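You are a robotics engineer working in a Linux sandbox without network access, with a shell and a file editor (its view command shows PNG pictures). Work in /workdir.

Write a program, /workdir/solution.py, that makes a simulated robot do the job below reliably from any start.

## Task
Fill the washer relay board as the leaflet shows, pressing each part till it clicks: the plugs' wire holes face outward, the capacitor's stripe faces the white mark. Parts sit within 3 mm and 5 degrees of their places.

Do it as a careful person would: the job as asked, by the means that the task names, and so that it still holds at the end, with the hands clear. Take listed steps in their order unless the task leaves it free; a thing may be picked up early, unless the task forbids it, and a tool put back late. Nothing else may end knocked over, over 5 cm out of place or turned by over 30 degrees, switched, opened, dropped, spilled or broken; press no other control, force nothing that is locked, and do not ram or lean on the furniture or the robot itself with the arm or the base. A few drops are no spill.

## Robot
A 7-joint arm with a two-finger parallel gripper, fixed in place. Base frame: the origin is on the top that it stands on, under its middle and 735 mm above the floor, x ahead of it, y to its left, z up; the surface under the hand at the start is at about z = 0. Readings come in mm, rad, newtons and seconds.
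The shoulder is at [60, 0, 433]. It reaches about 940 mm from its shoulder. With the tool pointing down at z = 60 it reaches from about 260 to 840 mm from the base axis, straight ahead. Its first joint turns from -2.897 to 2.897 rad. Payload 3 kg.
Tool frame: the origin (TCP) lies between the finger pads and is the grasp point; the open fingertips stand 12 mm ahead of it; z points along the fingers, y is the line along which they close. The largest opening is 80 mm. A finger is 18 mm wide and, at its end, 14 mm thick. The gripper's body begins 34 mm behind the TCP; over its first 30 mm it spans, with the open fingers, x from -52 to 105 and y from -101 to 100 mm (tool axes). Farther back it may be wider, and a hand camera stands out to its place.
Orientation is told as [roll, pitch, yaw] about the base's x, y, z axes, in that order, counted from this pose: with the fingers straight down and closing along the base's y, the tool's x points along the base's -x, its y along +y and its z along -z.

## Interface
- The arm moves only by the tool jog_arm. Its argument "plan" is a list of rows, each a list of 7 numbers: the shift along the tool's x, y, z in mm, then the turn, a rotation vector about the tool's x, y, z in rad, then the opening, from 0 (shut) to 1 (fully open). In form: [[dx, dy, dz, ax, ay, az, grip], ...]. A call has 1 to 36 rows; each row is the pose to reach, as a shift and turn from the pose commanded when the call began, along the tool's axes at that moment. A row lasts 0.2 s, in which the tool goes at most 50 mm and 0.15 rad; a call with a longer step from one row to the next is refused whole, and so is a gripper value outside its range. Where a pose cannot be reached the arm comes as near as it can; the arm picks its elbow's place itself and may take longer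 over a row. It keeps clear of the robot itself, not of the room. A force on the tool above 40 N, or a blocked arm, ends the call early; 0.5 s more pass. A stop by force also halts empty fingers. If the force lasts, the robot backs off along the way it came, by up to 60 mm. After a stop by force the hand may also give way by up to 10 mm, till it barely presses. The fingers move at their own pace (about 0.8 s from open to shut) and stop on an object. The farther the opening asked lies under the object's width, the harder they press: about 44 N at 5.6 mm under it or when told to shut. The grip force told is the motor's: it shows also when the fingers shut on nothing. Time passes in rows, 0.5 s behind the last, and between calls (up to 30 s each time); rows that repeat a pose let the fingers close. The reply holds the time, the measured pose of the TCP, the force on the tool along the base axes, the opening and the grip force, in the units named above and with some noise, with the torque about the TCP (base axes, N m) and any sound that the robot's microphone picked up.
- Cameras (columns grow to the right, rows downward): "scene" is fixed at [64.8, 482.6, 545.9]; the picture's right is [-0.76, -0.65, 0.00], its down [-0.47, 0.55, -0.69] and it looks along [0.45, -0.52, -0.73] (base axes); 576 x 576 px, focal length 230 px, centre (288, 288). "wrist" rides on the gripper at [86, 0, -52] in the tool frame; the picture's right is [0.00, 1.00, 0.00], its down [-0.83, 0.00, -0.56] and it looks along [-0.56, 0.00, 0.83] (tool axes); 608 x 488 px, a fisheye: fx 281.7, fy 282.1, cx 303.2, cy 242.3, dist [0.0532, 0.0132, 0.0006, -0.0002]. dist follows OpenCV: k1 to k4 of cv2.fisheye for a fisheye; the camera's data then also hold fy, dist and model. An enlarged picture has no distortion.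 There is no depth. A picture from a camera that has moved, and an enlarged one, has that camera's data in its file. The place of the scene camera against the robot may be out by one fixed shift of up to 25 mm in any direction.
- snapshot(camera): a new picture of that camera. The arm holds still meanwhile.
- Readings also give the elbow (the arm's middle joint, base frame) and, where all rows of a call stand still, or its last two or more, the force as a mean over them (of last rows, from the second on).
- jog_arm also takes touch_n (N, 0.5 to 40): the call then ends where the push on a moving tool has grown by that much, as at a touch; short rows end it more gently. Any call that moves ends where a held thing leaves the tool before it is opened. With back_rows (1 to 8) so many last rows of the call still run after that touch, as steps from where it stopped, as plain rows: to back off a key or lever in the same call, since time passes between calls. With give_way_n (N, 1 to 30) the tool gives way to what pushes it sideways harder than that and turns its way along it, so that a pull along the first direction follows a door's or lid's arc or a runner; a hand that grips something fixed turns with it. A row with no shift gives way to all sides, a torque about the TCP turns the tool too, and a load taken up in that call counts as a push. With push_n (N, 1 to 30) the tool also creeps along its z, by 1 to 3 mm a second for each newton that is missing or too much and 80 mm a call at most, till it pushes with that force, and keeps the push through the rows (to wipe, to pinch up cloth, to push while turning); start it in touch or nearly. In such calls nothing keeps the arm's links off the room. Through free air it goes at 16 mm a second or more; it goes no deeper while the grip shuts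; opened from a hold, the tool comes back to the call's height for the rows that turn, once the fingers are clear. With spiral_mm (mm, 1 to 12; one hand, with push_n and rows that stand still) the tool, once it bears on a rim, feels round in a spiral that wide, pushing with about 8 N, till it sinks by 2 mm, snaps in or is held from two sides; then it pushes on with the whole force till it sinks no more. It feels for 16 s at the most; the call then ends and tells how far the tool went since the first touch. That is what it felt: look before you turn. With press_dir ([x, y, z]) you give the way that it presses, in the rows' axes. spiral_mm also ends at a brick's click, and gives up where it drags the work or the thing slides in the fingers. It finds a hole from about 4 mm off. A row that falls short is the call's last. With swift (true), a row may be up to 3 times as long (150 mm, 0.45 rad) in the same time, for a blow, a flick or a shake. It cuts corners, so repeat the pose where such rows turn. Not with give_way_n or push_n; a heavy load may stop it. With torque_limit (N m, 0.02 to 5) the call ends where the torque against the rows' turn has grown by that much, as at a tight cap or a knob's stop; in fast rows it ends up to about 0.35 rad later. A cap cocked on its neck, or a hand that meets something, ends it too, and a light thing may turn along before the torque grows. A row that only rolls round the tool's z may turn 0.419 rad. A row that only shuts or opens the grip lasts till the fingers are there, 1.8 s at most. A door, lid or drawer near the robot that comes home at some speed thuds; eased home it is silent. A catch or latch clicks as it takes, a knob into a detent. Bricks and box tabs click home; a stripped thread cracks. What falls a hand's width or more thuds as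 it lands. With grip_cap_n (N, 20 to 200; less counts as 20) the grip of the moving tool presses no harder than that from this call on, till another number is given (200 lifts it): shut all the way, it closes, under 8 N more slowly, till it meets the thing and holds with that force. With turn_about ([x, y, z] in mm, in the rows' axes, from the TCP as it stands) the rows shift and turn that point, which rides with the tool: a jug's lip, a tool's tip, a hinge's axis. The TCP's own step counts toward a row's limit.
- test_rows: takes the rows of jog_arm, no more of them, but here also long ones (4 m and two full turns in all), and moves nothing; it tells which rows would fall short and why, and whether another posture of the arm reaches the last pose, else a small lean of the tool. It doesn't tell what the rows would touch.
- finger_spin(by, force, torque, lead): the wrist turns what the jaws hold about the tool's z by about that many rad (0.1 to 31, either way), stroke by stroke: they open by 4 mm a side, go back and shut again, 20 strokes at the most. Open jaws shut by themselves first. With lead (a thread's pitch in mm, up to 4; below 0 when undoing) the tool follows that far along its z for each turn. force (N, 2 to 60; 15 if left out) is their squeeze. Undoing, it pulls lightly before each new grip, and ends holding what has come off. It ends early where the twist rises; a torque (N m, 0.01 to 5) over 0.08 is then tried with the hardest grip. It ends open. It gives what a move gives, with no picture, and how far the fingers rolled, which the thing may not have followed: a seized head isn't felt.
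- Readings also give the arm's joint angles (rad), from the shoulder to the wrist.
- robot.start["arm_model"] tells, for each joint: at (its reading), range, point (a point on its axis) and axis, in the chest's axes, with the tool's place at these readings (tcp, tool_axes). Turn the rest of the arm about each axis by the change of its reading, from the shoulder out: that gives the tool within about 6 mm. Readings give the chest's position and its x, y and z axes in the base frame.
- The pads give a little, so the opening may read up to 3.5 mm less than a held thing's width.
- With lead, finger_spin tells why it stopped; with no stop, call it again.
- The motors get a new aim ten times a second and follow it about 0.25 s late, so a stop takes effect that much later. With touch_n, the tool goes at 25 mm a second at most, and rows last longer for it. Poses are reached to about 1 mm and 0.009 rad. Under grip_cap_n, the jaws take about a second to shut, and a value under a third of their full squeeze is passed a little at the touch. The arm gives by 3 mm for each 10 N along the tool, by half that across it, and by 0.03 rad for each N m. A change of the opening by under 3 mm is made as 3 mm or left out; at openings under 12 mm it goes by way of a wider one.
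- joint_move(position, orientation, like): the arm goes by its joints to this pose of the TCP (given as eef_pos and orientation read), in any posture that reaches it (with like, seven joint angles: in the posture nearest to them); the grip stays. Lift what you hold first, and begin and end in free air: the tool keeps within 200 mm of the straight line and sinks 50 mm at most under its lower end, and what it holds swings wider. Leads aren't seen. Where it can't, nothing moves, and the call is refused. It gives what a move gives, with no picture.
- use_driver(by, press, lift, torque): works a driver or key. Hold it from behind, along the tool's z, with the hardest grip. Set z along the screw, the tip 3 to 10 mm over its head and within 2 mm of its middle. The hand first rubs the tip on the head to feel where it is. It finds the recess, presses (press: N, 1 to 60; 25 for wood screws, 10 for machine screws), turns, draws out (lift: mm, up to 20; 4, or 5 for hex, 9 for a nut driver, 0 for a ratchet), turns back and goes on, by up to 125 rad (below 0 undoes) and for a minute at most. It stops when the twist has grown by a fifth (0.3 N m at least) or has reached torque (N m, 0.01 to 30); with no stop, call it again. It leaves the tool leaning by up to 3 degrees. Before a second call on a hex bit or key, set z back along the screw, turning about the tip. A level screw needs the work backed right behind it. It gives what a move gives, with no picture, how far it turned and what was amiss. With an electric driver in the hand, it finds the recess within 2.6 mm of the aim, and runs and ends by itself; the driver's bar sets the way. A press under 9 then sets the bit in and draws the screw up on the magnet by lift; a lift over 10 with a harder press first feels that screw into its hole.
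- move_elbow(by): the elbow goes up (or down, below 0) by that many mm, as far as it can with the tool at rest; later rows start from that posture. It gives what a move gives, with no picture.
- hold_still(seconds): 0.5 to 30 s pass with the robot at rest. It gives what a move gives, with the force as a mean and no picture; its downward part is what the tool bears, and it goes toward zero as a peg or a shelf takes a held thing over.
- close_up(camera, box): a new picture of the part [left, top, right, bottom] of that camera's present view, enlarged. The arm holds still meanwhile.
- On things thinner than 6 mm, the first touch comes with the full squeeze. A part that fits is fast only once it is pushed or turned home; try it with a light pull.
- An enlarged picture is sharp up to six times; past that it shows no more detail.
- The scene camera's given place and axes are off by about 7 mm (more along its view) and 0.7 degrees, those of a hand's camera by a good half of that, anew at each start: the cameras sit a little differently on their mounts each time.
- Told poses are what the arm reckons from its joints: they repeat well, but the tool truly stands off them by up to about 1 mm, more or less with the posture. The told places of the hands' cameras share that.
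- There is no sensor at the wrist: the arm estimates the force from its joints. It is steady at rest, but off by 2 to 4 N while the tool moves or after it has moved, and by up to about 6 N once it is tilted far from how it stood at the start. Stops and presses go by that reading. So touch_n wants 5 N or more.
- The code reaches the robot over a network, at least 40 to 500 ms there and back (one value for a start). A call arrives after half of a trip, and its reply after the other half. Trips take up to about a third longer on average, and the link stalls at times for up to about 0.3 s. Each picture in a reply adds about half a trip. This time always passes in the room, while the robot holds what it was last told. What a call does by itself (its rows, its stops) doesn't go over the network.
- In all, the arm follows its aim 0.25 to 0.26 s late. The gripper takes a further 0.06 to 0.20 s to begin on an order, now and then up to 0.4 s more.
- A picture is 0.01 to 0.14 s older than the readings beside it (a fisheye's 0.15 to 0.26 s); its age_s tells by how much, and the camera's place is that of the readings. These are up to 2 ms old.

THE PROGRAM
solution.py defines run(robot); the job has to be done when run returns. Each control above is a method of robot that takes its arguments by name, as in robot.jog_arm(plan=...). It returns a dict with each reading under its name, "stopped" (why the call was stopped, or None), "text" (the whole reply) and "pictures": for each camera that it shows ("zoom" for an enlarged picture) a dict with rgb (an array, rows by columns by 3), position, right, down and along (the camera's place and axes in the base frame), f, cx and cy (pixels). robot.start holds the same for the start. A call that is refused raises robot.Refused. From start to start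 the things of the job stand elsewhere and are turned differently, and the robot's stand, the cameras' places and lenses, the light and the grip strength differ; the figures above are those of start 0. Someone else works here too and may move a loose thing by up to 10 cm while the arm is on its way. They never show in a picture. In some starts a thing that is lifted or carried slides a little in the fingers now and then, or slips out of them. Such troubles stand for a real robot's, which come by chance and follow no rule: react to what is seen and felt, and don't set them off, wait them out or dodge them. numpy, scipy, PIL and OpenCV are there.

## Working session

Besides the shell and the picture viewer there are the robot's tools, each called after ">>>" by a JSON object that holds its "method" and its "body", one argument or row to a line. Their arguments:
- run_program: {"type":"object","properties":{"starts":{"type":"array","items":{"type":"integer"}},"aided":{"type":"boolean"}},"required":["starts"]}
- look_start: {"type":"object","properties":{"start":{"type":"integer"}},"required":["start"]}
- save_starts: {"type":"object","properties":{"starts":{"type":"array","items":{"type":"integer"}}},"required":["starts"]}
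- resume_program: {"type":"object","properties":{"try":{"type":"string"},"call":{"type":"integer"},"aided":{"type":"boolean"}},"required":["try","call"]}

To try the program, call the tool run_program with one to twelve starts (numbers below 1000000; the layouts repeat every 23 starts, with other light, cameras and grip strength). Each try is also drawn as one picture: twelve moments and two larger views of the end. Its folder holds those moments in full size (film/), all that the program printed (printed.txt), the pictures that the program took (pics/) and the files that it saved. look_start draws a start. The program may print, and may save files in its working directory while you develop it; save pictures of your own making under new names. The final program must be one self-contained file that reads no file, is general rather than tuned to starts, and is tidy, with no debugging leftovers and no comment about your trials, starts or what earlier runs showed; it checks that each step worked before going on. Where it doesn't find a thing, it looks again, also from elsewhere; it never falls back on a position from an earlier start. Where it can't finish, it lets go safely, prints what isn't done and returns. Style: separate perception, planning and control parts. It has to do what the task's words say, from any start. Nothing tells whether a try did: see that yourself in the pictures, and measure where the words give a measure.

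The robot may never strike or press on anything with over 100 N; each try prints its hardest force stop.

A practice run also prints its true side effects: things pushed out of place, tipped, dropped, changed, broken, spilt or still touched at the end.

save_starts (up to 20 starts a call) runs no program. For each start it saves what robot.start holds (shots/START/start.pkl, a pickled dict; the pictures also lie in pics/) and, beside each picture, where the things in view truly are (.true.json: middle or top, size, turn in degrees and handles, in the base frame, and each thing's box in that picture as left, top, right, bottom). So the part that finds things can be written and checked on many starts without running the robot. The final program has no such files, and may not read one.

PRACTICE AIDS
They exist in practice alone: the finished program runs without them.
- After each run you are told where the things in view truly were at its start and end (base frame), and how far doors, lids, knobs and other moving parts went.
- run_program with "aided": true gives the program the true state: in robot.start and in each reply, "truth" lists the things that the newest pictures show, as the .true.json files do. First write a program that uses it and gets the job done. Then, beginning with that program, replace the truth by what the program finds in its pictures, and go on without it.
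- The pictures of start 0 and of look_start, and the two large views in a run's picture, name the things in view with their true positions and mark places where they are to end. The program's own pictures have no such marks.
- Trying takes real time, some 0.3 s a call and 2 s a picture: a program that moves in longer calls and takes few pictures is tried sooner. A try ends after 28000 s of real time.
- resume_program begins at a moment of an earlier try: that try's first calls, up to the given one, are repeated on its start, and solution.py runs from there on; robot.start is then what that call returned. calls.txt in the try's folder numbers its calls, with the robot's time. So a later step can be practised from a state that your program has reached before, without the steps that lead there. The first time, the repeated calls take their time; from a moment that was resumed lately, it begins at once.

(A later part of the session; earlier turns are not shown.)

```bash
cd /workdir && cat src/h_spots.py src/i_clutter.py src/p_motion.py
```

```text
# ======================================================================================
# Perception: small things that stand out from the bench
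# ======================================================================================

SPOT_STEP = 1.5


@dataclass
class Spot:
    """A place where a part may lie, and the kinds that its colour allows."""
    point: np.ndarray
    strength: float
    kinds: list


def standing_out(looks, shown):
    """For each cell of a map, how much it differs from the cells round it along every line through it."""
    least = np.full(shown.shape, np.inf, np.float32)
    for angle in np.arange(12) * 15 * DEG:
        offset = np.array([np.cos(angle), np.sin(angle)]) * 23 / SPOT_STEP
        ends = []
        for way in (1, -1):
            shift = np.float32([[1, 0, way * offset[0]], [0, 1, way * offset[1]]])
            other, known = (cv2.warpAffine(image, shift, shown.shape[::-1]) for image in (looks, shown))
            ends.append(np.linalg.norm(other - looks, axis=-1) * (known > 0.99))
        least = np.minimum(least, 0.75 * np.maximum(*ends) + 0.25 * np.minimum(*ends))
    return least * (shown > 0.99)


def find_spots(view, board, around, reach, screens=()):
    """The spots within reach of a place, the clearest first."""
    ground = ground_points(pose(board[:3, :3], (*around[:2], 0)), reach, reach, SPOT_STEP, 16)
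    colours = view.colours(ground)
    shown = cv2.erode(view.shows(ground, screens).astype(np.float32), np.ones((5, 5)))
    tone = np.log(colours.mean(-1) + 16)
    ripple = np.abs(tone - cv2.medianBlur(tone, 3))
    looks = cv2.GaussianBlur(np.dstack([tone, 1.3 * tints(colours), 3 * ripple]), (0, 0), 2.4 / SPOT_STEP)
    strength = cv2.GaussianBlur(standing_out(looks, shown), (0, 0), 3.5 / SPOT_STEP)
    peaks = (strength > 0.1) & (strength == ndimage.maximum_filter(strength, int(17 / SPOT_STEP)))
    shares = {colour: cv2.GaussianBlur(likeness(colours, colour), (0, 0), 3 / SPOT_STEP) for colour in HUES}
    spots = []
    for cell in zip(*np.nonzero(peaks)):
        colour = max(shares, key=lambda name: shares[name][cell])
        coloured = [kind for kind in KINDS if kind.colour == colour and shares[colour][cell] > 0.2]
        neutral = [kind for kind in KINDS if (kind.colour not in HUES or kind is CAPACITOR) and shares[colour][cell] < 0.6]
        spots.append(Spot(ground[cell], strength[cell], list(dict.fromkeys(coloured + neutral))))
    return sorted(spots, key=lambda spot: -spot.strength)


# ======================================================================================
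# Perception: the leaflet's stand and the cloths on the bench
# ======================================================================================

LEAFLET_WIDTH, LEAFLET_DEPTH, LEAFLET_RIDGE = 420.0, 193.0, np.array([0, 135.0, 265.0])
MAP_STEP, MAP_HALF = 6.0, np.array([720.0, 450.0])
HEAP_SLOPE, HEAP_TOP = 1.4, 135.0


def paperiness(view):
    """How much each pixel looks like white paper, from 0 to 1."""
    image = cv2.GaussianBlur(view.rgb * view.lens.balance, (0, 0), 1.0)
    value, tint = image.mean(-1), tints(image)
    bench = np.percentile(value[tint[..., 1] <= min(-0.2, np.percentile(tint[..., 1], 10))], 50)
    warmth = tint[..., 0] - tint[..., 1]
    return ramp(warmth, 0.0, 0.07) * ramp(warmth, 0.36, 0.24) * ramp(value / bench, 0.5, 0.8)


def find_leaflet(views, board):
    """The pose of the middle of the leaflet's lower edge, or None. The sheet leans back along that pose's y."""
    def on_sheet(across, up):
        return np.outer(across, X * LEAFLET_WIDTH / 2) + np.outer(up, LEAFLET_RIDGE)

    along, up, ends = np.linspace(-0.95, 0.95, 14), np.linspace(0.04, 0.6, 5), np.repeat((-1, 1), 5)
    edge = np.concatenate([on_sheet(along, 0 * along), on_sheet(ends, np.tile(up, 2))])
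    inward = np.concatenate([np.tile(unit(LEAFLET_RIDGE), (14, 1)), np.outer(-ends, X)])
    outward = np.concatenate([np.tile(-Y, (14, 1)), np.outer(ends, X)])
    middle = on_sheet(*grid(np.linspace(-0.8, 0.8, 5), (0.2, 0.5, 0.8)).T)
    layers = [paperiness(view) for view in views]

    def search(centre, shifts, angles, band):
        trials = []
        points = np.concatenate([edge + band * inward, edge + band * outward, middle])
        weights = np.concatenate([np.ones(len(edge)), -np.ones(len(edge)), np.full(len(middle), 0.4)]) / len(edge)
        for angle in angles:
            place = centre @ flat_pose(0, 0, angle)
            tried = apply(place, points) + (shifts @ board[:3, :3].T)[:, None]
            merits = sum(sample(layer, view.pixels(tried)) * view.covers(view.pixels(tried)) for view, layer in zip(views, layers))
            merits = merits @ weights / len(views)
            trials.append((merits.max(), shifted(place, board[:3, :3] @ shifts[merits.argmax()])))
        return trials

    rough = search(board, grid(spaced(-600, 600, 24), spaced(90, 400, 16), [0]), np.arange(-48, 49, 6) * DEG, 16)
    fine = [search(place, grid(spaced(-24, 24, 4), spaced(-16, 16, 4), [0]), np.arange(-4, 5) * DEG, 5) for place in best_of(rough, 4)]
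    merit, place = max(itertools.chain(*fine), key=lambda trial: trial[0])
    return place if merit > 0.25 else None


def leaflet_boxes(leaflet):
    lean = np.arctan2(*LEAFLET_RIDGE[1:])
    half = LEAFLET_WIDTH / 2 + 6
    sheet = Box.spanning((-half, -4, 0), (half, 90, np.linalg.norm(LEAFLET_RIDGE) + 5)).placed(pose(turn(X * -lean)))
    return [box.placed(leaflet) for box in (sheet, Box.spanning((-half, 80, 0), (half, LEAFLET_DEPTH, 160)))]


def heap_heights(views, board, ground, screens):
    """Guessed heights of the large things whose colour is neither the bench's nor grey."""
    local = apply(inverse(board), ground)
    colours = [(view.colours(ground), view.shows(ground, screens)) for view in views]
    colours = [(tints(seen), shown & (seen.max(-1) > 0.3 * np.median(seen[shown]))) for seen, shown in colours]
    beside = PLATE.distance(local) > 90
    bench = np.median(np.concatenate([tint[shown & beside] for tint, shown in colours]), 0)
    odd, plain = np.zeros(ground.shape[:2], bool), PLATE.distance(local) < 3
    for tint, shown in colours:
        share = np.clip(tint @ bench / (bench @ bench), -0.2, 1.45)
        difference = np.linalg.norm(tint - share[..., None] * bench, axis=-1)
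        odd |= shown & (difference > 0.22)
        plain |= shown & (difference < 0.12)
    heaps = ndimage.binary_opening(ndimage.binary_closing(odd & ~plain, iterations=1), np.ones((3, 3)))
    labels, count = ndimage.label(heaps)
    large = ndimage.sum(heaps, labels, np.arange(count + 1)) * MAP_STEP ** 2 > 60 ** 2
    heaps = ndimage.binary_fill_holes(large[labels])
    return np.minimum((ndimage.distance_transform_edt(heaps) * MAP_STEP - 2).clip(0) * HEAP_SLOPE, HEAP_TOP)


class Heaps:
    """The heaps of cloth, as a map of heights round the fixture."""

    def __init__(self, views, board, screens):
        self.to_map = inverse(board)
        self.heights = heap_heights(views, board, ground_points(board, *MAP_HALF, MAP_STEP, 0), screens)
        free = np.arange(0, 330, MAP_STEP) >= self.heights[..., None]
        free[0, 0, 0] = False
        self.distances = np.float32(np.where(free, ndimage.distance_transform_edt(free) - 0.5,
                                             0.5 - ndimage.distance_transform_edt(~free)) * MAP_STEP)

    def cells(self, points):
        cells = np.rint((apply(self.to_map, points) + (*MAP_HALF, 0)) / MAP_STEP).astype(int)
        return tuple(np.clip(cells[..., axis], 0, size - 1) for axis, size in zip((1, 0, 2), self.distances.shape))

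    def distance(self, points):
        return self.distances[self.cells(points)]

    def height(self, points):
        return self.heights[self.cells(points)[:2]]

    def hides(self, points, eye):
        """Whether a heap stands between the eye and each point."""
        hidden = np.zeros(np.shape(points)[:-1], bool)
        for share in np.linspace(0.02, 0.8, 20):
            on_ray = points + (eye - points) * share
            hidden |= self.height(on_ray) > on_ray[..., 2]
        return hidden

# ======================================================================================
# Planning: clearances, postures and paths
# ======================================================================================

BODY_POINTS = np.concatenate([box.skin(9) for box in HAND_BODY[:6]] + [box.skin(22) for box in HAND_BODY[6:]])
COARSE_BODY_POINTS = np.concatenate([box.skin(24) for box in HAND_BODY])
OWN_BOXES = [STAND.grown(8), PEDESTAL, COLUMN.grown(8), POLE, Box.spanning((-8, -68, 240), (128, 68, 380)),
             Box.spanning((-40, -100, 370), (160, 100, 500))]
BODY_MARGIN = 3.0
FINGER_MARGIN = 0.8
ARM_MARGIN = 8.0


@functools.lru_cache(maxsize=None)
def finger_points(opening):
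    return np.concatenate([box.skin(4) for box in finger_boxes(opening)])


@dataclass
class Reach:
    """A pose of the tool with its opening, the shift from which it comes straight there, and the postures for that."""
    tool: np.ndarray
    opening: float
    back: np.ndarray
    joints: np.ndarray
    costs: np.ndarray

    @property
    def start(self):
        return shifted(self.tool, self.back)

    def costs_from(self, joints):
        return self.costs + 0.3 * np.linalg.norm(self.joints - joints[..., None, :], axis=-1)


class Space:
    """The things that the robot has to keep clear of: boxes on the bench top, and heaps that may give a little."""

    def __init__(self, boxes, heaps=None, give=0.0, mishaps=()):
        self.things, self.heaps, self.give, self.mishaps = list(boxes), heaps, give, list(mishaps)
        self.boxes = self.things + OWN_BOXES
        self.centres = np.array([box.frame[:3, 3] for box in self.boxes])
        self.axes = np.array([box.frame[:3, :3] for box in self.boxes])
        self.halves = np.array([box.half for box in self.boxes])

    def including(self, boxes):
        return Space(self.things + boxes, self.heaps, self.give, self.mishaps)

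    def reluctance(self, tool):
        """An added cost for poses like those at which something went wrong."""
        return 2.0 * sum(distance < 14 + 50 * (old[2, 3] > 90) and angle < 0.3
                         for old in self.mishaps for distance, angle in [gap(tool, old)])

    def distances(self, point):
        beyond = np.abs(np.einsum("nji,nj->ni", self.axes, point - self.centres)) - self.halves
        return np.linalg.norm(np.maximum(beyond, 0), axis=1)

    def room(self, points, limit=40.0):
        """The least distance of the points from anything, told up to a limit."""
        low, high = points.min(0), points.max(0)
        least = min(limit, low[2], self.heaps.distance(points).min() + self.give if self.heaps else limit)
        reach = self.distances((low + high) / 2) - np.linalg.norm(high - low) / 2
        for index in np.argsort(reach):
            if reach[index] >= least:
                break
            least = min(least, self.boxes[index].distance(points).min())
        return least

    def hand_room(self, tool, opening, load=None, coarse=False):
        """The room to spare round the hand and what it carries; below zero it is too near something."""
        room = self.room(apply(tool, finger_points(round(opening)))) - FINGER_MARGIN
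        if room > 0 and load is not None:
            room = min(room, self.room(apply(tool, load)))
        if room > 0:
            room = min(room, self.room(apply(tool, COARSE_BODY_POINTS if coarse else BODY_POINTS)) - BODY_MARGIN)
        return room

    def arm_room(self, joints):
        """The room to spare round the arm's links, for each of many postures."""
        centres, radii = arm_balls(joints)
        room = (centres[..., 2] - radii).min(-1)
        if self.heaps:
            room = np.minimum(room, (self.heaps.distance(centres) - radii).min(-1) + self.give)
        for box in self.boxes:
            if box.frame[2, 3] + np.abs(box.frame[2, :3]) @ box.half < centres[..., 2].min() - 120:
                continue
            first = 5 if any(box is own for own in OWN_BOXES[4:]) else 0
            room = np.minimum(room, (box.distance(centres) - radii)[..., first:].min(-1))
        return room - ARM_MARGIN

    def good_postures(self, tool):
        """The clear postures for a tool pose and a cost for each; the least awkward comes first."""
        joints = postures(tool)
        joints = joints[(joints[:, 1] > -0.9) & (np.abs(joints[:, 2]) < 1.7) & (joints[:, 5] < 2.25)]
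        joints = joints[(np.minimum(joints - JOINT_LOW, JOINT_HIGH - joints) > 0.06).all(1)]
        if len(joints) == 0:
            return joints, np.zeros(0)
        room = self.arm_room(joints)
        slack = np.minimum(joints - JOINT_LOW, JOINT_HIGH - joints)
        cost = (14 * (np.maximum(0.35 - slack, 0) ** 2).sum(1) + 0.5 * joints[:, 2] ** 2
                + np.maximum(35 - room, 0) / 35 + np.maximum(600 - link_poses(joints)[3][:, 2, 3], 0) / 120
                + 4 * np.maximum(0.7 - joints[:, 3], 0))
        order = [index for index in np.argsort(cost) if room[index] > 0]
        return joints[order], cost[order]

    def reach(self, tool, openings, rise=0.0, load=None, upright=False):
        """How to come to a pose from a height above it, with the first opening that has room; or None."""
        for opening in openings:
            room = self.hand_room(tool, opening)
            if room <= 0:
                continue
            aslant = [tool[:3, 2] * rise / tool[2, 2]] if rise and not upright and -0.98 < tool[2, 2] < -0.5 else []
            for back in [Z * rise] + aslant:
                if (all(self.hand_room(shifted(tool, back * share), opening) > 0 for share in (0.25, 0.5, 0.75) if rise)
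                        and self.hand_room(shifted(tool, back), opening, load) > 2):
                    joints, costs = self.good_postures(shifted(tool, back))
                    if rise and len(joints):
                        below, below_costs = self.good_postures(tool)
                        apart = np.abs(joints[:, None] - below).max(-1)
                        costs = (costs + np.where(apart < 0.4, below_costs + apart, np.inf).min(1, initial=np.inf)) / 2
                    if np.isfinite(costs).any():
                        tight = max(3 - room, 0) / 4 + 0.4 * (opening != openings[0]) + self.reluctance(tool)
                        tight += self.reluctance(shifted(tool, back)) if rise else 0
                        return Reach(tool, opening, back, joints[np.isfinite(costs)], costs[np.isfinite(costs)] + tight)
        return None

    def stretch_is_clear(self, start, end, opening, load, margin):
        """Whether the straight way between two postures is clear. The margin grows away from both ends."""
        tools = link_poses(np.linspace(start, end, 9))[-1]
        length = sum(distance + 130 * angle for distance, angle in map(gap, tools[:-1], tools[1:]))
        shares = np.linspace(0, 1, int(length / 14) + 3)[1:-1]
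        joints = start + (end - start) * shares[:, None]
        if self.arm_room(joints).min() < -ARM_MARGIN / 2:
            return False
        tools = link_poses(joints)[-1]
        needed = np.minimum(margin, np.minimum(shares, 1 - shares) * length * 0.15)
        order = np.argsort(np.abs(shares - 0.5))
        return all(self.hand_room(tools[i], opening, load, coarse=needed[i] > 9) > needed[i] - 1 for i in order)

    def path(self, start, end, opening, load=None, margin=12.0):
        """Postures that lead from start to end by clear straight stretches, or None."""
        clear = functools.partial(self.stretch_is_clear, opening=opening, load=load, margin=margin)
        if clear(start, end):
            return [end]
        ends = [link_poses(joints)[-1] for joints in (start, end)]
        layers = []
        for joints, tool in zip((start, end), ends):
            outward = unit([*(tool[:2, 3] - SHOULDER[:2]), 0])
            layer = [joints]
            for rise, out in ((45, 0), (20, 50), (100, 20), (100, -60), (60, 100), (190, 0), (190, 80), (280, -40)):
                near = self.nearest_posture(shifted(tool, Z * rise + outward * out), joints)
                if near is not None and np.abs(near - joints).max() < 1.2:
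                    layer.append(near)
            layers.append(layer)
        middle = []
        mean = (start + end) / 2
        tool = link_poses(mean)[-1]
        outward = unit([*(tool[:2, 3] - SHOULDER[:2]), 0])
        for radius, height in itertools.product((270, 340, 420), (110, 190, 300, 400)):
            place = SHOULDER * (1, 1, 0) + outward * radius + Z * height
            near = self.nearest_posture(pose(tool[:3, :3], place), mean)
            if near is not None:
                middle.append(near)
        nodes = layers[0] + layers[1] + middle
        nodes = [joints for index, joints in enumerate(nodes) if index in (0, len(layers[0]))
                 or self.hand_room(link_poses(joints)[-1], opening, load) > margin]
        return shortest_way(nodes, next(i for i, joints in enumerate(nodes) if joints is end), clear)

    def nearest_posture(self, tool, like):
        joints, cost = self.good_postures(tool)
        if len(joints) == 0:
            return None
        return joints[np.argmin(np.linalg.norm(joints - like, axis=1) + 0.15 * cost)]


def shortest_way(nodes, goal, clear):
    """The cheapest chain of clear stretches from the first node to the goal; low ways cost less."""
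    places = link_poses(np.array(nodes))[-1][:, :3, 3]
    queue, reached = [(0.0, 0, [])], set()
    while queue:
        cost, index, way = heapq.heappop(queue)
        if index in reached or (way and not clear(nodes[way[-1]], nodes[index])):
            continue
        reached.add(index)
        if index == goal:
            return [nodes[step] for step in way[1:] + [index]]
        for other in set(range(len(nodes))) - reached:
            step = np.linalg.norm(nodes[other] - nodes[index]) + 0.15 + places[other, 2] / 400
            heapq.heappush(queue, (cost + step, other, way + [index]))
    return None
```

```bash
cd /workdir && cat src/q_scene.py src/r_moves.py
```

```text
# ======================================================================================
# Planning: what is known of the bench, and from where to look at it
# ======================================================================================

# The arm keeps to the part of the bench round the fixture. These boxes fence it in, in the fixture's first axes.
FENCE = [Box.spanning((-2000, 385, 0), (2000, 900, 2000)), Box.spanning((-1200, -2000, 0), (-610, 900, 2000)),
         Box.spanning((590, -2000, 0), (1500, 900, 260))]
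UNSEEN_LEAFLET = Box.spanning((-620, 135, 0), (620, 400, 275))
MOST_VIEWS = 5
SOCKET_BLOCK = Box.spanning((*-FRAME.half[:2], 0), (*FRAME.half[:2], SOCKET_TOP))


@dataclass(eq=False)
class Part:
    """A part on the bench, with the near pictures taken since it last moved. It is sure once they tell how it lies."""
    kind: Kind
    place: np.ndarray
    sure: bool = False
    socket: Socket = None
    views: list = field(default_factory=list)
    known: bool = False
    last_moved: float = 0.0

    def doubt(self):
        self.sure, self.views = False, []

    @property
    def middle(self):
        return self.place[:3, 3]

    @property
    def box(self):
        return self.kind.box.grown(0 if self.sure else 3).placed(self.place)

    @property
    def skin(self):
        return apply(self.place, part_skin(self.kind))

    @property
    def lean(self):
        """How far it is tipped from resting on a face."""
        if self.kind.round:
            return abs(wrap(np.arccos(np.clip(self.place[2, 2], -1, 1)), np.pi / 2))
        return np.arccos(min(np.abs(self.place[2, :3]).max(), 1))

    @property
    def upright(self):
        return self.place[2, 2] > np.cos(5 * DEG)


class Scene:
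    """The fixture, the parts and the other things on the bench."""

    def __init__(self, board, furniture, heaps):
        self.home, self.board, self.heaps = board, board, heaps
        self.furniture = furniture + [box.placed(board) for box in FENCE]
        self.parts = []
        self.mishaps = []
        self.kept_free = []

    def loose(self, kind=None):
        return [part for part in self.parts if part.socket is None and kind in (None, part.kind)]

    def missing(self):
        return [kind for kind in KINDS
                if sum(part.kind is kind for part in self.parts) < sum(socket.kind is kind for socket in SOCKETS)]

    def empty_sockets(self):
        return [socket for socket in SOCKETS if all(part.socket is not socket for part in self.parts)]

    def move_board(self, board, riders=()):
        """Takes a new pose of the board, along with the fitted parts and the others that ride on the fixture."""
        for part in self.parts:
            if part.socket or part in riders:
                part.place, part.views = board @ inverse(self.board) @ part.place, []
        self.board = board

    def riders(self):
        return [part for part in self.loose() if part.skin[:, 2].min() > PLATE_TOP / 2
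                and ground_under(part.middle, self.board)[0] > 0]

    def boxes(self, without=None):
        return ([box.placed(self.board) for box in (PLATE, SOCKET_BLOCK)]
                + [part.box for part in self.parts if part is not without] + self.furniture)

    def space(self, without=None, give=0.0):
        return Space(self.boxes(without), self.heaps, give, self.mishaps)

    def part_at(self, point, within):
        near = [part for part in self.parts if np.linalg.norm((part.middle - point)[:2]) < within]
        return min(near, key=lambda part: np.linalg.norm(part.middle - point), default=None)

    def is_open_ground(self, point):
        """Whether a point is clear of the heaps and the furniture, so that a part could lie there."""
        return self.heaps.height(point) < 20 and all(box.distance(point) > 0 for box in [*self.furniture, PEDESTAL])

    def screens(self, point, without=None, within=110):
        """The parts that may hide something near a point."""
        return [part.box for part in self.parts if part is not without and np.linalg.norm(part.middle - point) < within]


@dataclass
class Sight:
    """A way to look at a point: along a bearing and down from an elevation, with the point off the picture's middle."""
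    bearing: float
    elevation: float
    distance: float
    cost: float = 0.0
    off_middle: float = 0.0

    def tool(self, point):
        ahead = turn(Z * self.bearing)
        along = ahead @ (np.cos(self.elevation), 0, -np.sin(self.elevation))
        right = ahead @ Y
        axes = np.column_stack([right, np.cross(along, right), along]) @ turn(X * self.off_middle)
        return pose(axes, point - along * self.distance) @ inverse(CAMERA_MOUNT)


BEARINGS = np.arange(0, 360, 20) * DEG


def plan_look(space, joints, opening, point, sights, load=None, targets=None, screens=()):
    """The way to the cheapest of some sights, or None. Sights from which targets are hidden cost more."""
    options = []
    for sight in sights:
        tool = sight.tool(point)
        hidden = 0.0
        if targets is not None:
            eye = apply(tool, CAMERA_MOUNT[:3, 3])
            hidden = np.any([screen.hides(targets, eye) for screen in [*screens, *BASE_BOXES]], 0).mean()
        if hidden < 0.6:
            options.append((sight.cost + 4 * hidden, tool))
    found = []
    for cost, tool in sorted(options, key=lambda option: option[0]):
        if len(found) >= 14 and cost > min(found)[0] - 0.3:
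            break
        reach = space.reach(tool, [opening], load=load) if space.hand_room(tool, opening, load, coarse=True) > 9 else None
        if reach:
            costs = reach.costs_from(joints)
            found.append((cost + costs.min(), tuple(reach.joints[costs.argmin()])))
    ways = (space.path(joints, np.array(posture), opening, load) for _, posture in sorted(found)[:5])
    return next((way for way in ways if way is not None), None)


def overhead_sights(height, before=()):
    """Ways to look down on a point, with the fingers hiding other patches than in the views before."""
    return [Sight(bearing, elevation * DEG, height + extra, (90 - elevation) / 25 + extra / 60
                  + sum(4 * max(turn(Z * bearing) @ Y @ view.told[:3, 0], 0) for view in before), 12 * DEG)
            for elevation in (90, 75, 60) for bearing in BEARINGS for extra in (0, 90)]


def board_sights(board, bearing, elevation):
    """Ways to look at the whole board from about one side, which is given in its axes."""
    return [Sight(yaw_of(board) + (bearing + swing) * DEG, (elevation + rise) * DEG, 245 + extra,
                  abs(swing) / 20 + rise / 10 + extra / 50, 4 * DEG)
            for swing in (0, -15, 15, -35, 35) for rise in (0, 10) for extra in (0, 45)]


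def part_sights(part):
    """Ways to look at a part from near by: from above first, then aslant and from other sides than before."""
    before = [unit(part.middle - view.eye) for view in part.views]
    sights = []
    for elevation, bearing, distance in itertools.product((78, 60, 45, 35), BEARINGS, (170, 220)):
        along = turn(Z * bearing) @ (np.cos(elevation * DEG), 0, -np.sin(elevation * DEG))
        cost = (distance - 170) / 70 + sum(6 * max(along @ old - 0.72, 0) / 0.28 for old in before)
        if not before:
            cost += (78 - elevation) / 22
        else:
            wanted = part.place[:3, 1 if abs(part.place[2, 2]) > 0.7 else 2]
            cost += abs(elevation - 45) / 25 + (len(before) < 3) * 1.5 * (1 - abs(unit(along * (1, 1, 0)) @ wanted))
        sights.append(Sight(bearing, elevation * DEG, distance, cost, -4 * DEG if elevation < 70 else 6 * DEG))
    return sights


# ======================================================================================
# Planning: grips, and where to put a part
# ======================================================================================

PAD = grid(spaced(-8, 8, 1.6), [0], spaced(-4, 11.2, 1.6))
FITTING_TILTS = np.array([0, -12, 12, -22, 22, -30, 30, 38]) * DEG
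TILT_LIMITS = (-30 * DEG, 46 * DEG)


@dataclass
class Move:
    """Taking a part, and bringing it to a socket or to a place on the bench."""
    part: Part
    take: Reach
    bring: Reach
    way: list
    socket: Socket = None
    rests: np.ndarray = None

    def __post_init__(self):
        self.held = inverse(self.take.tool) @ self.part.place


def tool_pose(point, closing, tilt, tip, back=0.0):
    """A tool that closes along a bearing, is tilted about that line, and has its fingers' lowest edge at a height.

    A tilt above zero raises the camera. The tool stands over the point, or back from it towards the wrist.
    """
    axes = turn(Z * (closing - np.pi / 2)) @ TOOL_DOWN @ turn(Y * tilt)
    height = tip + FINGERTIP * np.cos(tilt) + 9 * abs(np.sin(tilt))
    return pose(axes, point * (1, 1, 0) + Z * height - back * np.sign(tilt) * turn(Z * closing) @ Y)


def pad_share(kind, held):
    """The share of a pad that bears on a held part."""
    points = apply(inverse(held), PAD)
    inside = kind.box.distance(points) < 0
    if kind.round and abs(held[1, 2]) < 0.7:
        return 2.5 * np.mean(inside & (np.linalg.norm(points[:, :2], axis=1) < 3))
    return inside.mean()


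def span_between_pads(kind, held):
    """From where to where a part reaches along the line on which the fingers close."""
    points = apply(held, part_skin(kind, 1.5))
    across = points[np.abs(points[:, 0]) < max(12, np.abs(points[:, 0]).min() + 3), 1]
    return across.min(), across.max()


def width_of(kind, held):
    return np.ptp(span_between_pads(kind, held))


def nearest_face(kind, place, way):
    """The normal of that face of a placed part which looks most nearly along a way."""
    shares = way @ place[:3, :3]
    if kind.round and abs(shares[2]) < 0.7:
        return unit(way - shares[2] * place[:3, 2])
    axis = np.abs(shares).argmax()
    return place[:3, axis] * np.sign(shares[axis])


def squeezed(kind, held):
    """How a part lies in the tool's frame once the pads have centred it and turned a face their way."""
    return pose(turn_between(nearest_face(kind, held, Y), Y) @ held[:3, :3], held[:3, 3] * (1, 0, 1))


def load_of(kind, held):
    return apply(held, part_skin(kind, 5.0))


def taking(space, part, tool, play=(14, 10, 7)):
    """How to take a part with the tool at a pose, or None."""
    held = inverse(tool) @ part.place
    tips = apply(tool, finger_points(20))[:, 2].min()
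    width = width_of(part.kind, held)
    return space.reach(tool, [width + extra for extra in play], part.skin[:, 2].max() - tips + 14, load_of(part.kind, held))


def connect(space, part, joints, opening, pairs):
    """The cheapest pair of reaches between which the arm can carry a part, and the way to the first; or None."""
    options = []
    for cost, take, bring in pairs:
        costs = take.costs_from(joints)[:, None] + bring.costs_from(take.joints)
        first, second = np.unravel_index(costs.argmin(), costs.shape)
        options.append((cost + costs.min(), take, bring, take.joints[first], bring.joints[second]))
    around = space.including([part.box])
    for _, take, bring, first, second in sorted(options, key=lambda option: option[0])[:4]:
        held = inverse(take.tool) @ part.place
        way = around.path(joints, first, take.opening)
        if way is not None and space.path(first, second, width_of(part.kind, held), load_of(part.kind, held)) is not None:
            return take, bring, way
    return None


def seating_reaches(space, board, socket):
    """The ways for the hand to hold a part in its socket, with a cost for each; the simplest come first."""
    seat, kind = board @ socket.seat, socket.kind
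    closings = np.arange(0, 360, 30 if kind.round else 90) * DEG
    for tilt, closing in itertools.product(FITTING_TILTS, closings):
        for clearance in (3, 7, 11):
            tool = tool_pose(seat[:3, 3], yaw_of(seat) + closing, tilt, SOCKET_TOP + clearance)
            held = inverse(tool) @ seat
            share = pad_share(kind, held)
            width = width_of(kind, held)
            reach = share > 0.22 and space.reach(tool, (width + 9, width + 5), 36, load_of(kind, held), upright=True)
            if reach:
                yield abs(tilt) / (11 * DEG) + max(0.6 - share, 0) * 2 + 0.3 * abs(np.sin(closing)), reach
                break


def nearest_seat(board, socket, place):
    """Of the poses in which a part may sit in its socket, the nearest to a given one."""
    seat = board @ socket.seat
    spin = yaw_of(inverse(seat) @ place)
    return seat @ flat_pose(0, 0, 0 if socket.kind.keyed else spin if socket.kind.round else spin - wrap(spin, np.pi))


def fitting_pairs(scene, space, part, socket, seatings):
    """Pairs of reaches that take an upright part as it stands and hold it in its socket."""
    standing = flat_pose(*part.middle[:2], yaw_of(part.place), part.middle[2])
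    spins = [0] if part.kind.keyed else np.arange(0, 360, 30 if part.kind.round else 180) * DEG
    for (cost, bring), spin in itertools.product(seatings, spins):
        tool = standing @ flat_pose(0, 0, spin) @ inverse(scene.board @ socket.seat) @ bring.tool
        take = taking(space, part, tool)
        if take:
            yield cost, take, bring


def plan_fitting(scene, space, part, socket, seatings, joints, opening):
    pairs = list(itertools.islice(fitting_pairs(scene, space, part, socket, seatings), 14))
    found = connect(space, part, joints, opening, pairs)
    return found and Move(part, *found, socket=socket)


def free_places(scene, part):
    """Points on the bench or the plate with room round them, the handiest first."""
    places = []
    others = [box for box in scene.boxes(part)[1:]] + [STAND.grown((0, 0, 90))]
    for point in apply(scene.home, grid(np.arange(-375, 376, 30), np.arange(-240, 301, 30), [0])):
        ground, step_distance = ground_under(point, scene.board)
        point[2] = ground
        room = min(scene.heaps.distance(point), *(box.distance(point) for box in others))
        radius = np.linalg.norm(point[:2] - SHOULDER[:2])
        swept = ground == 0 and any(PLATE.placed(board).distance(point) < 45 for board in scene.kept_free)
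        if step_distance > 36 and room > 42 and 220 < radius < 680 and not swept:
            errand = np.linalg.norm(point - part.middle) + 0.7 * np.linalg.norm(point - scene.board[:3, 3])
            places.append((errand / 330 + max(140 - room, 0) / 45 + abs(radius - 420) / 400, point))
    return [point for _, point in sorted(places, key=lambda place: place[0])]


def tipping_angle(kind, rotation, way):
    """How far a part that rests with a rotation can be tipped along a level way before it falls over."""
    return np.arctan2(np.abs(way @ rotation) @ kind.half, depth_below(kind, rotation))


def tumbling_grips(part):
    """Tilted grips after which a level turn of the wrist sets the part down a quarter turn nearer to upright.

    Gives a cost, the tool's pose, and its tilt on setting down.
    """
    ground = part.skin[:, 2].min()
    if abs(part.place[2, 2]) < 0.5:
        sides = [part.place[:3, 2]]
    else:
        sides = [part.place[:3, axis] * sign for axis in (1, 0) for sign in (1, -1)]
    for side in sides:
        bearing = np.arctan2(side[1], side[0])
        turned = turn(np.cross(unit(side * (1, 1, 0)), Z) * np.pi / 2) @ part.place[:3, :3]
        most = tipping_angle(part.kind, turned, side)
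        for tilt, lean, back, tip in itertools.product(np.array([46, 42, -30, -26]) * DEG, np.array([13, 17, 21]) * DEG,
                                                       (1, 3, 5, 7), (1.8, 4, 10.8)):
            last = tilt - np.sign(tilt) * (np.pi / 2 - lean)
            if lean < 0.62 * most and TILT_LIMITS[0] - 0.02 < last < TILT_LIMITS[1] + 0.02:
                tool = tool_pose(part.middle, bearing + np.sign(tilt) * np.pi / 2, tilt, ground + tip, back)
                share = pad_share(part.kind, inverse(tool) @ part.place)
                if share > 0.17:
                    yield 3 * (0.6 - share) + 2 * lean / most, tool, last


def carrying_grips(part):
    """Grips that take a part as it lies; those that are out of line with it swing it round as they shut."""
    skin = part.skin
    flat = [axis for axis in part.place[:3, :3].T if abs(axis[2]) < 0.75]
    aligned = [np.arctan2(axis[1], axis[0]) + turned for axis in flat for turned in (0, np.pi)]
    low, high = skin[:, 2].min(), skin[:, 2].max()
    tips = sorted({max(low, 0) + 2.2, *(tip for tip in (PLATE_TOP + 1.6, SOCKET_TOP + 1.6, high - 9, high - 5) if tip > low + 4)})
    for closing in aligned + list(np.arange(0, 360, 12) * DEG):
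        askew = 0 if stands_round(part.kind, part.place) else min(abs(wrap(closing - other)) for other in aligned)
        for tilt, tip in itertools.product(np.array([0, 14, -14, 28, -27, 40]) * DEG, tips):
            tool = tool_pose(part.middle, closing, tilt, tip)
            tool = tool @ pose(None, Y * np.mean(span_between_pads(part.kind, inverse(tool) @ part.place)))
            share = pad_share(part.kind, inverse(tool) @ part.place)
            if share > 0.08:
                yield 4 * max(0.45 - share, 0) + askew / (14 * DEG) + abs(tilt) / (25 * DEG), tool, tilt


def setting_down(kind, held, tilt, point, closing):
    """The tool's pose at which a held part touches the ground at a point."""
    tool = tool_pose(np.zeros(3), closing, tilt, 0)
    return shifted(tool, point - (*(tool @ held)[:2, 3], apply(tool @ held, part_skin(kind))[:, 2].min()))


def coming_to_rest(kind, place):
    """The pose into which a part falls that is let go while it touches the ground."""
    righting = turn_between(nearest_face(kind, place, Z), Z)
    skin = apply(place, part_skin(kind))
    ground = skin[:, 2].min()
    pivot = skin[skin[:, 2] < ground + 0.3].mean(0)
    middle = pivot + righting @ (place[:3, 3] - pivot)
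    return pose(righting @ place[:3, :3], (*middle[:2], ground + depth_below(kind, righting @ place[:3, :3])))


def setting_reaches(scene, space, part, held, tilt, closing, wanted):
    """Ways to set a held part down at a tilt of the tool such that it is wanted where it comes to rest."""
    width, load = width_of(part.kind, held), load_of(part.kind, held)
    for point in free_places(scene, part)[:40]:
        count = 0
        for swing in sorted(np.arange(-180, 180, 30) * DEG, key=abs):
            tool = setting_down(part.kind, held, tilt, point, closing + swing)
            rests = coming_to_rest(part.kind, tool @ held)
            reach = space.reach(tool, (width + 16, width + 10), 42, load)
            if reach and reach.costs.min() < 1.5 and wanted(Part(part.kind, rests, True)):
                yield reach, rests
                count += 1
                if count == 3:
                    break


def emergency_reaches(scene, part, held, tool):
    """A few ways to set a held part down on the face that is nearest to looking down."""
    up = nearest_face(part.kind, tool @ held, Z) @ tool[:3, :3]
    tilt = np.clip(np.arctan2(up[0], -up[2]), *TILT_LIMITS)
    closing, space = np.arctan2(tool[1, 1], tool[0, 1]), scene.space(give=14)
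    found = itertools.chain(*(setting_reaches(scene, space, part, held, angle, closing, lambda _: True) for angle in (tilt, 0)))
    return [reach for reach, _ in itertools.islice(found, 0, 9, 3)]


def plan_setting(scene, space, part, grips, wanted, joints, opening):
    """A move with one of some grips to a free place, or None."""
    tried = 0
    for cost, tool, tilt in sorted(((cost + space.reluctance(tool), tool, tilt) for cost, tool, tilt in grips),
                                   key=lambda grip: grip[0]):
        held = inverse(tool) @ part.place
        trial = setting_down(part.kind, held, tilt, np.zeros(3), 0)
        if apply(trial, np.concatenate([finger_points(20), BODY_POINTS]))[:, 2].min() < 1.5 and tilt != 0:
            continue
        take = taking(space, part, tool)
        if not take or take.costs.min() > 2.5 + tried:
            continue
        closing = np.arctan2(tool[1, 1], tool[0, 1])
        options = list(itertools.islice(setting_reaches(scene, space, part, held, tilt, closing, wanted), 6))
        found = connect(space, part, joints, opening, [(0.08 * rank, take, reach) for rank, (reach, _) in enumerate(options)])
        if found:
            return Move(part, *found, rests=next(rests for reach, rests in options if reach is found[1]))
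        tried += 1
        if tried == 4:
            break
    return None


def plan_move(scene, part, socket, joints, opening):
    """The next move that brings a part nearer to its socket, or just onto free ground if there is none; or None."""
    for give in (0, 14, 35):
        space = scene.space(part, give)
        seatings = list(itertools.islice(seating_reaches(space, scene.board, socket), 12)) if socket else []

        def wanted(resting):
            if resting.upright:
                return not socket or any(fitting_pairs(scene, space, resting, socket, seatings[:4]))
            grips = sorted(tumbling_grips(resting), key=lambda grip: grip[0])[:8]
            return any(taking(space, resting, tool) for _, tool, _ in grips)

        move = None
        if part.upright and socket:
            move = plan_fitting(scene, space, part, socket, seatings, joints, opening)
        elif not part.upright and part.lean < 5 * DEG:
            move = plan_setting(scene, space, part, tumbling_grips(part), wanted, joints, opening)
        move = move or plan_setting(scene, space, part, carrying_grips(part), wanted, joints, opening)
        if move:
            return move
    return None
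```

```bash
cd /workdir && cat src/t_arm.py src/u_observer.py
```

```text
# ======================================================================================
# Control: the arm, the fingers and the camera
# ======================================================================================

class Blocked(Exception):
    """A motion could not be planned or did not go as planned; a pose of the tool may be to blame."""

    def __init__(self, why, tool=None):
        super().__init__(why)
        self.tool = tool


class Arm:
    """The robot's controls, with the pose that is commanded and the one that is measured."""

    def __init__(self, robot):
        self.robot, self.lens, self.clicks = robot, Lens(), 0
        self.read(robot.start)
        self.aim, self.grip_aim = self.tool, FULL_OPENING
        self.fisheye = robot.start["pictures"]["wrist"]
        self.at_rest = True

    def read(self, reply):
        self.reply = reply
        self.tool = pose(Rotation.from_euler("xyz", reply["orientation"]).as_matrix() @ TOOL_DOWN, reply["eef_pos"])
        self.joints = np.array(reply["joint angles"], float)
        self.opening = float(reply["gripper_width"])
        self.force = np.array(reply.get("mean force", reply["force"]), float)
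        self.stopped = reply["stopped"] if "stopped" in reply else None
        self.clicks += any(sound in str(reply.get("heard")) for sound in ("snap", "click"))
        return reply

    def rows(self, tools, **options):
        """Goes through tool poses, one to a row. Tells whether it came to the last of them."""
        changes = [inverse(self.aim) @ tool for tool in tools]
        plan = [[*map(float, change[:3, 3]), *map(float, turn_vector(change[:3, :3])), self.grip_aim / FULL_OPENING]
                for change in changes]
        self.read(self.robot.jog_arm(plan=plan, **options))
        if "row's line" in (self.stopped or ""):
            passed = [between(*row, share) for row in zip([self.aim, *tools], tools) for share in np.linspace(0, 1, 13)]
            self.aim = min(passed, key=lambda tool: gap(tool, self.tool)[0])
        else:
            self.aim = self.tool if self.stopped or "push_n" in options else tools[-1]
        self.at_rest = False
        return not self.stopped

    def line(self, target, step=25.0, rest=0, **options):
        """Goes straight to a pose, by at most a step to a row. Tells whether it came there."""
        distance, angle = gap(self.aim, target)
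        count = int(np.ceil(max(distance / step, angle / min(0.13, step / 100), 1)))
        tools = [between(self.aim, target, (index + 1) / count) for index in range(count)] + [target] * rest
        return all(self.rows(tools[first:first + 36], **options) for first in range(0, len(tools), 36))

    def rise(self, height, **options):
        return self.line(shifted(self.aim, Z * height), step=12, **options)

    def relax(self):
        """Stops pushing against whatever the tool bears on."""
        self.rows([self.tool])

    def grip(self, opening):
        self.grip_aim = float(np.clip(opening, 0, FULL_OPENING))
        self.rows([self.aim])

    def follow(self, way):
        """Goes by the joints through a list of postures."""
        for posture in way:
            self.swing(self.joints, posture)
            distance, angle = gap(self.tool, link_poses(posture)[-1])
            if self.stopped or distance > 6 or angle > 4 * DEG:
                raise Blocked(f"the arm didn't get there ({self.stopped or 'out of reach'})", link_poses(way[-1])[-1])

    def swing(self, start, end):
        """Goes from posture to posture. A long or refused stretch is halved, and a short one is gone by rows."""
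        span, tool = np.abs(end - start).max(), link_poses(end)[-1]
        if span < 1.1:
            angles = Rotation.from_matrix(tool[:3, :3] @ TOOL_DOWN).as_euler("xyz")
            try:
                self.read(self.robot.joint_move(position=tool[:3, 3].tolist(), orientation=angles.tolist(), like=end.tolist()))
                self.aim, self.at_rest = self.tool if self.stopped else tool, False
                return
            except self.robot.Refused:
                if span < 0.2:
                    self.line(tool)
                    return
        self.swing(start, (start + end) / 2)
        if not self.stopped:
            self.swing((start + end) / 2, end)

    def settle(self):
        if not self.at_rest:
            self.read(self.robot.hold_still(seconds=0.5))
            self.at_rest = True

    def snapshot(self):
        self.settle()
        picture = self.robot.snapshot(camera="wrist")["pictures"]["wrist"]
        return View(picture, self.lens, self.tool, self.opening)

    def close_up(self, point, radius):
        """An enlarged picture of what lies within a radius of a point."""
        self.settle()
        wide, camera = View(self.fisheye, self.lens, self.tool, self.opening), self.tool @ CAMERA_MOUNT
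        size = np.array(wide.rgb.shape[1::-1])
        half = np.clip(wide.focal[0] * np.arctan2(radius, np.linalg.norm(point - camera[:3, 3])), 50, 190)
        middle = np.clip(wide.pixels(point, camera @ nudge(self.lens.error)), half, size - half)
        box = [int(value) for value in (*(middle - half), *(middle + half))]
        picture = self.robot.close_up(camera="wrist", box=box)["pictures"]["zoom"]
        return View(picture, self.lens, self.tool, self.opening)


# ======================================================================================
# Control: going to look
# ======================================================================================

ABOVE_THE_BENCH = Space([Box.spanning((-1200, -1200, 0), (1200, 1200, 280))])
OVERVIEWS = np.array([(270, 0, 0), (330, 260, 0), (330, -260, 0), (180, 400, 0), (180, -400, 0)], float)
BOARD_SIDES = [(-90, 65), (190, 55), (-10, 55), (90, 80)]
STATIONS = np.array([(-290, -20, 0), (290, -20, 0)], float)
MORE_STATIONS = np.array([(0, 60, 0), (-280, 190, 0), (280, 190, 0), (-470, -90, 0), (470, -90, 0), (-260, -240, 0),
                          (260, -240, 0)], float)
LEAST_AGREEMENT = 0.45


class Observer:
    """Takes the pictures, and keeps the scene true to them."""

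    def __init__(self, arm):
        self.arm, self.scene = arm, None
        self.wide_views, self.scans, self.sightings, self.last_seen = [], [], [], []

    def go_look(self, space, point, sights, **options):
        """Goes to one of some sights. Tells whether that could be done."""
        for _ in range(3):
            way = plan_look(space, self.arm.joints, self.arm.opening, point, sights, **options)
            if way is None:
                break
            try:
                self.arm.follow(way)
                return True
            except Blocked as trouble:
                space.mishaps.append(trouble.tool)
        return False

    def survey(self):
        """Finds the board, the things round it and the parts."""
        self.arm.rise(max(390 - self.arm.tool[2, 3], 0))
        board = self.find_board()
        for point in apply(board, [(250, 130, 0), (-250, 130, 0)]):
            if self.go_look(ABOVE_THE_BENCH, point, overhead_sights(520)):
                self.wide_views.append(self.arm.snapshot())
        self.map_bench(board)
        views, boards = self.view_board(BOARD_SIDES, 18)
        if len(views) < 2:
            raise Blocked("the board could not be measured")
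        self.arm.lens.error, board, _ = calibrate(views, boards)
        self.arm.lens.balance = colour_balance(views, board)
        self.map_bench(board)
        for point in apply(board, STATIONS):
            if self.go_look(self.scene.space(), point, overhead_sights(380)):
                self.wide_views.append(self.arm.snapshot())
                self.scan(point, 0.3)
        self.scene.heaps = Heaps(self.wide_views, board, self.scene.furniture[:-len(FENCE)])
        self.take_up_sightings()

    def find_board(self):
        """The board's rough pose, seen from high above."""
        for point in OVERVIEWS:
            if self.go_look(ABOVE_THE_BENCH, point, [Sight(swing * DEG, np.pi / 2, 520, abs(swing) / 20) for swing in (0, -30, 30)]):
                self.wide_views.append(self.arm.snapshot())
                for guess in spot_board(self.wide_views[-1], point, 480):
                    view = self.arm.close_up(guess[:3, 3], 150)
                    board, agreement = fit_board(view, guess)
                    if agreement > LEAST_AGREEMENT:
                        self.arm.lens.balance = colour_balance([view], board)
                        return level(view, board)
        raise Blocked("the board was not found")

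    def map_bench(self, board):
        leaflet = find_leaflet(self.wide_views, board)
        furniture = [UNSEEN_LEAFLET.placed(board)] if leaflet is None else leaflet_boxes(leaflet)
        self.scene = Scene(board, furniture, Heaps(self.wide_views, board, furniture))

    def view_board(self, sides, reach):
        """Pictures of the board from some sides, and its pose in each of those that show it well."""
        scene, views, boards = self.scene, [], []
        middle = apply(scene.board, Z * SOCKET_TOP)
        targets = apply(scene.board, [(socket.x, socket.y, SOCKET_TOP) for socket in SOCKETS])
        space = Space([box.grown(reach) for box in scene.boxes()], scene.heaps, -reach)
        for side in sides:
            if self.go_look(space, middle, board_sights(scene.board, *side), targets=targets):
                view = self.arm.close_up(middle, 125 + max(reach - 20, 0))
                board, agreement = fit_board(view, scene.board, scene.screens(middle, within=160), reach, reach / 5 * DEG)
                if agreement > LEAST_AGREEMENT:
                    views.append(view)
                    boards.append(board)
        return views, boards

    def measure_board(self, reach=10):
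        """Finds the board again after it has moved. Parts on the plate go along with it."""
        scene = self.scene
        for tries in range(2):
            views, boards = self.view_board(BOARD_SIDES[:1] if tries == 0 else BOARD_SIDES[1:], reach)
            if views:
                return scene.move_board(level(views[0], boards[0]), scene.riders())
        raise Blocked("the board was not found again")

    def scan(self, point, weakest, on_board=False):
        """Notes what could be a missing part among the things that are seen from here round a point."""
        scene, view, near = self.scene, self.arm.close_up(point, 240), []
        self.scans.append((point, view))
        for spot in find_spots(view, scene.board, point, 235, scene.furniture):
            kinds = [kind for kind in spot.kinds if kind in scene.missing()]
            over_board = FRAME.placed(scene.board).distance(spot.point) < 4
            if (spot.strength < weakest or not kinds or over_board > on_board or scene.part_at(spot.point, 17)
                    or not scene.is_open_ground(spot.point)):
                continue
            around = spot.point + grid((-24, 24), (-24, 24), [0])
            views = [view for view in near if view.covers(view.pixels(around)).all()][:1] or [self.arm.close_up(spot.point, 45)]
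            near += views
            for kind in kinds:
                place, score = locate(kind, views, spot.point, 13, scene.board, scene.screens(spot.point))
                if score > LEAST_SCORE:
                    self.sightings.append((score, Part(kind, place)))

    def take_up_sightings(self):
        """Adds the likeliest sightings of missing parts to the scene, and checks them from near by."""
        scene = self.scene
        self.sightings.sort(key=lambda sighting: -sighting[0])
        while True:
            for sighting in list(self.sightings):
                if sighting[1].kind in scene.missing() and not scene.part_at(sighting[1].middle, 14):
                    scene.parts.append(sighting[1])
                    self.sightings.remove(sighting)
            count = len(scene.parts)
            self.inspect_all()
            if len(scene.parts) == count:
                return self.sightings.clear()

    def search(self):
        """Looks for the missing parts: where they were last seen, then from more and more other places."""
        scene = self.scene
        stations = apply(scene.board, STATIONS)
        for point in [*self.last_seen[::-1], *stations, *apply(scene.home, MORE_STATIONS), *self.last_seen, *stations]:
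            if not scene.missing():
                break
            before = [view for place, view in self.scans[-12:] if np.linalg.norm(place - point) < 60]
            if self.go_look(scene.space(), point, overhead_sights(380, before)):
                self.scan(point, 0.1, on_board=bool(self.last_seen) or len(before) > 1)
                self.take_up_sightings()
        self.last_seen.clear()

    def lose(self, part, point):
        self.scene.parts.remove(part)
        self.last_seen += [point * (1, 1, 0)] * part.known

    def inspect_all(self):
        waiting = [part for part in self.scene.loose() if not part.sure]
        while waiting:
            part = min(waiting, key=lambda part: np.linalg.norm(part.middle - self.arm.tool[:3, 3]))
            waiting.remove(part)
            self.inspect(part)

    def inspect(self, part):
        """Looks at a part from near by till it is clear how it lies, or that it isn't there."""
        scene, misses = self.scene, 0
        while not part.sure and len(part.views) < MOST_VIEWS:
            screens = scene.screens(part.middle, part) + [FRAME.grown(-1).placed(scene.board)]
            if not self.go_look(scene.space(), part.middle, part_sights(part), targets=part.skin[::5],
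                                screens=[*screens, scene.heaps, *scene.furniture]):
                break
            part.views.append(self.arm.close_up(part.middle, 36))
            if not self.read(part, screens):
                misses += 1
                if misses == 2:
                    return self.lose(part, part.middle)
        part.sure = part.sure or len(part.views) > 2 + misses

    def read(self, part, screens):
        """Takes a part's pose from its pictures, or from the newest alone if it has moved. Tells whether it is there."""
        board = self.scene.board
        for views in (part.views, part.views[-1:])[:len(part.views)]:
            place, score, sure = read_part(part.kind, views, part.middle, board, screens)
            if score > LEAST_SCORE and (part.known or score > 0.8 or not any(
                    locate(kind, views[-2:], place[:3, 3], 5, board, screens)[1] > score + 0.05 for kind in rivals(part.kind))):
                part.place, part.sure, part.views, part.known = place, sure, views, part.known or sure
                return True
        return False

    def confirm(self, part):
        """Takes a last look at a part from above it, and tells whether it still lies as it did."""
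        view = self.arm.close_up(part.middle, 32)
        place, score = relocate(part.kind, view, part.place, 4, self.scene.screens(part.middle, part))
        distance, angle = gap(place, part.place)
        if score < LEAST_SCORE or distance > 4 or angle > 7 * DEG:
            part.doubt()
            return False
        part.place = place
        return True

    def measure_held(self, kind, held):
        """The pose in the tool's frame of the part between the fingers."""
        view = self.arm.close_up(apply(self.arm.tool, held[:3, 3]), 27)
        held, score = locate_held(kind, view, held)
        if score < 0.35:
            raise Blocked(f"the {kind.name} isn't seen between the fingers")
        if kind is CAPACITOR and (view.tool @ held)[2, 2] > 0.9:
            held = inverse(view.tool) @ align_vents([view], view.tool @ held)
        return held

    def measure_socket(self, socket, load):
        """The pose of the board as it is seen from above one of its sockets."""
        scene = self.scene
        middle = apply(scene.board, (socket.x, socket.y, SOCKET_TOP))
        view = self.arm.close_up(middle, 85)
        board, agreement = fit_board(view, scene.board, scene.screens(middle, within=250) + load, 4, 0)
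        if agreement < LEAST_AGREEMENT:
            raise Blocked(f"socket {socket.name} isn't where it was")
        return board

    def seating_error(self, part):
        """How far a fitted part is seen to stand out of its socket, and how far it is turned; None if it isn't seen."""
        scene = self.scene
        view = self.arm.close_up(part.middle, 30)
        screens = scene.screens(part.middle, part) + [SOCKET_BLOCK.grown(-0.5).placed(scene.board)]
        starts = [shifted(part.place, Z * rise) for rise in (0, 2.5, 5)]
        place, score = best_fit(refine_part(part.kind, [view], start, (0.1, 0.1, 2, 0.02, 0.02, 0.02), screens) for start in starts)
        return (place[2, 3] - part.middle[2], gap(place, part.place)[1]) if score > 0.4 else None
```

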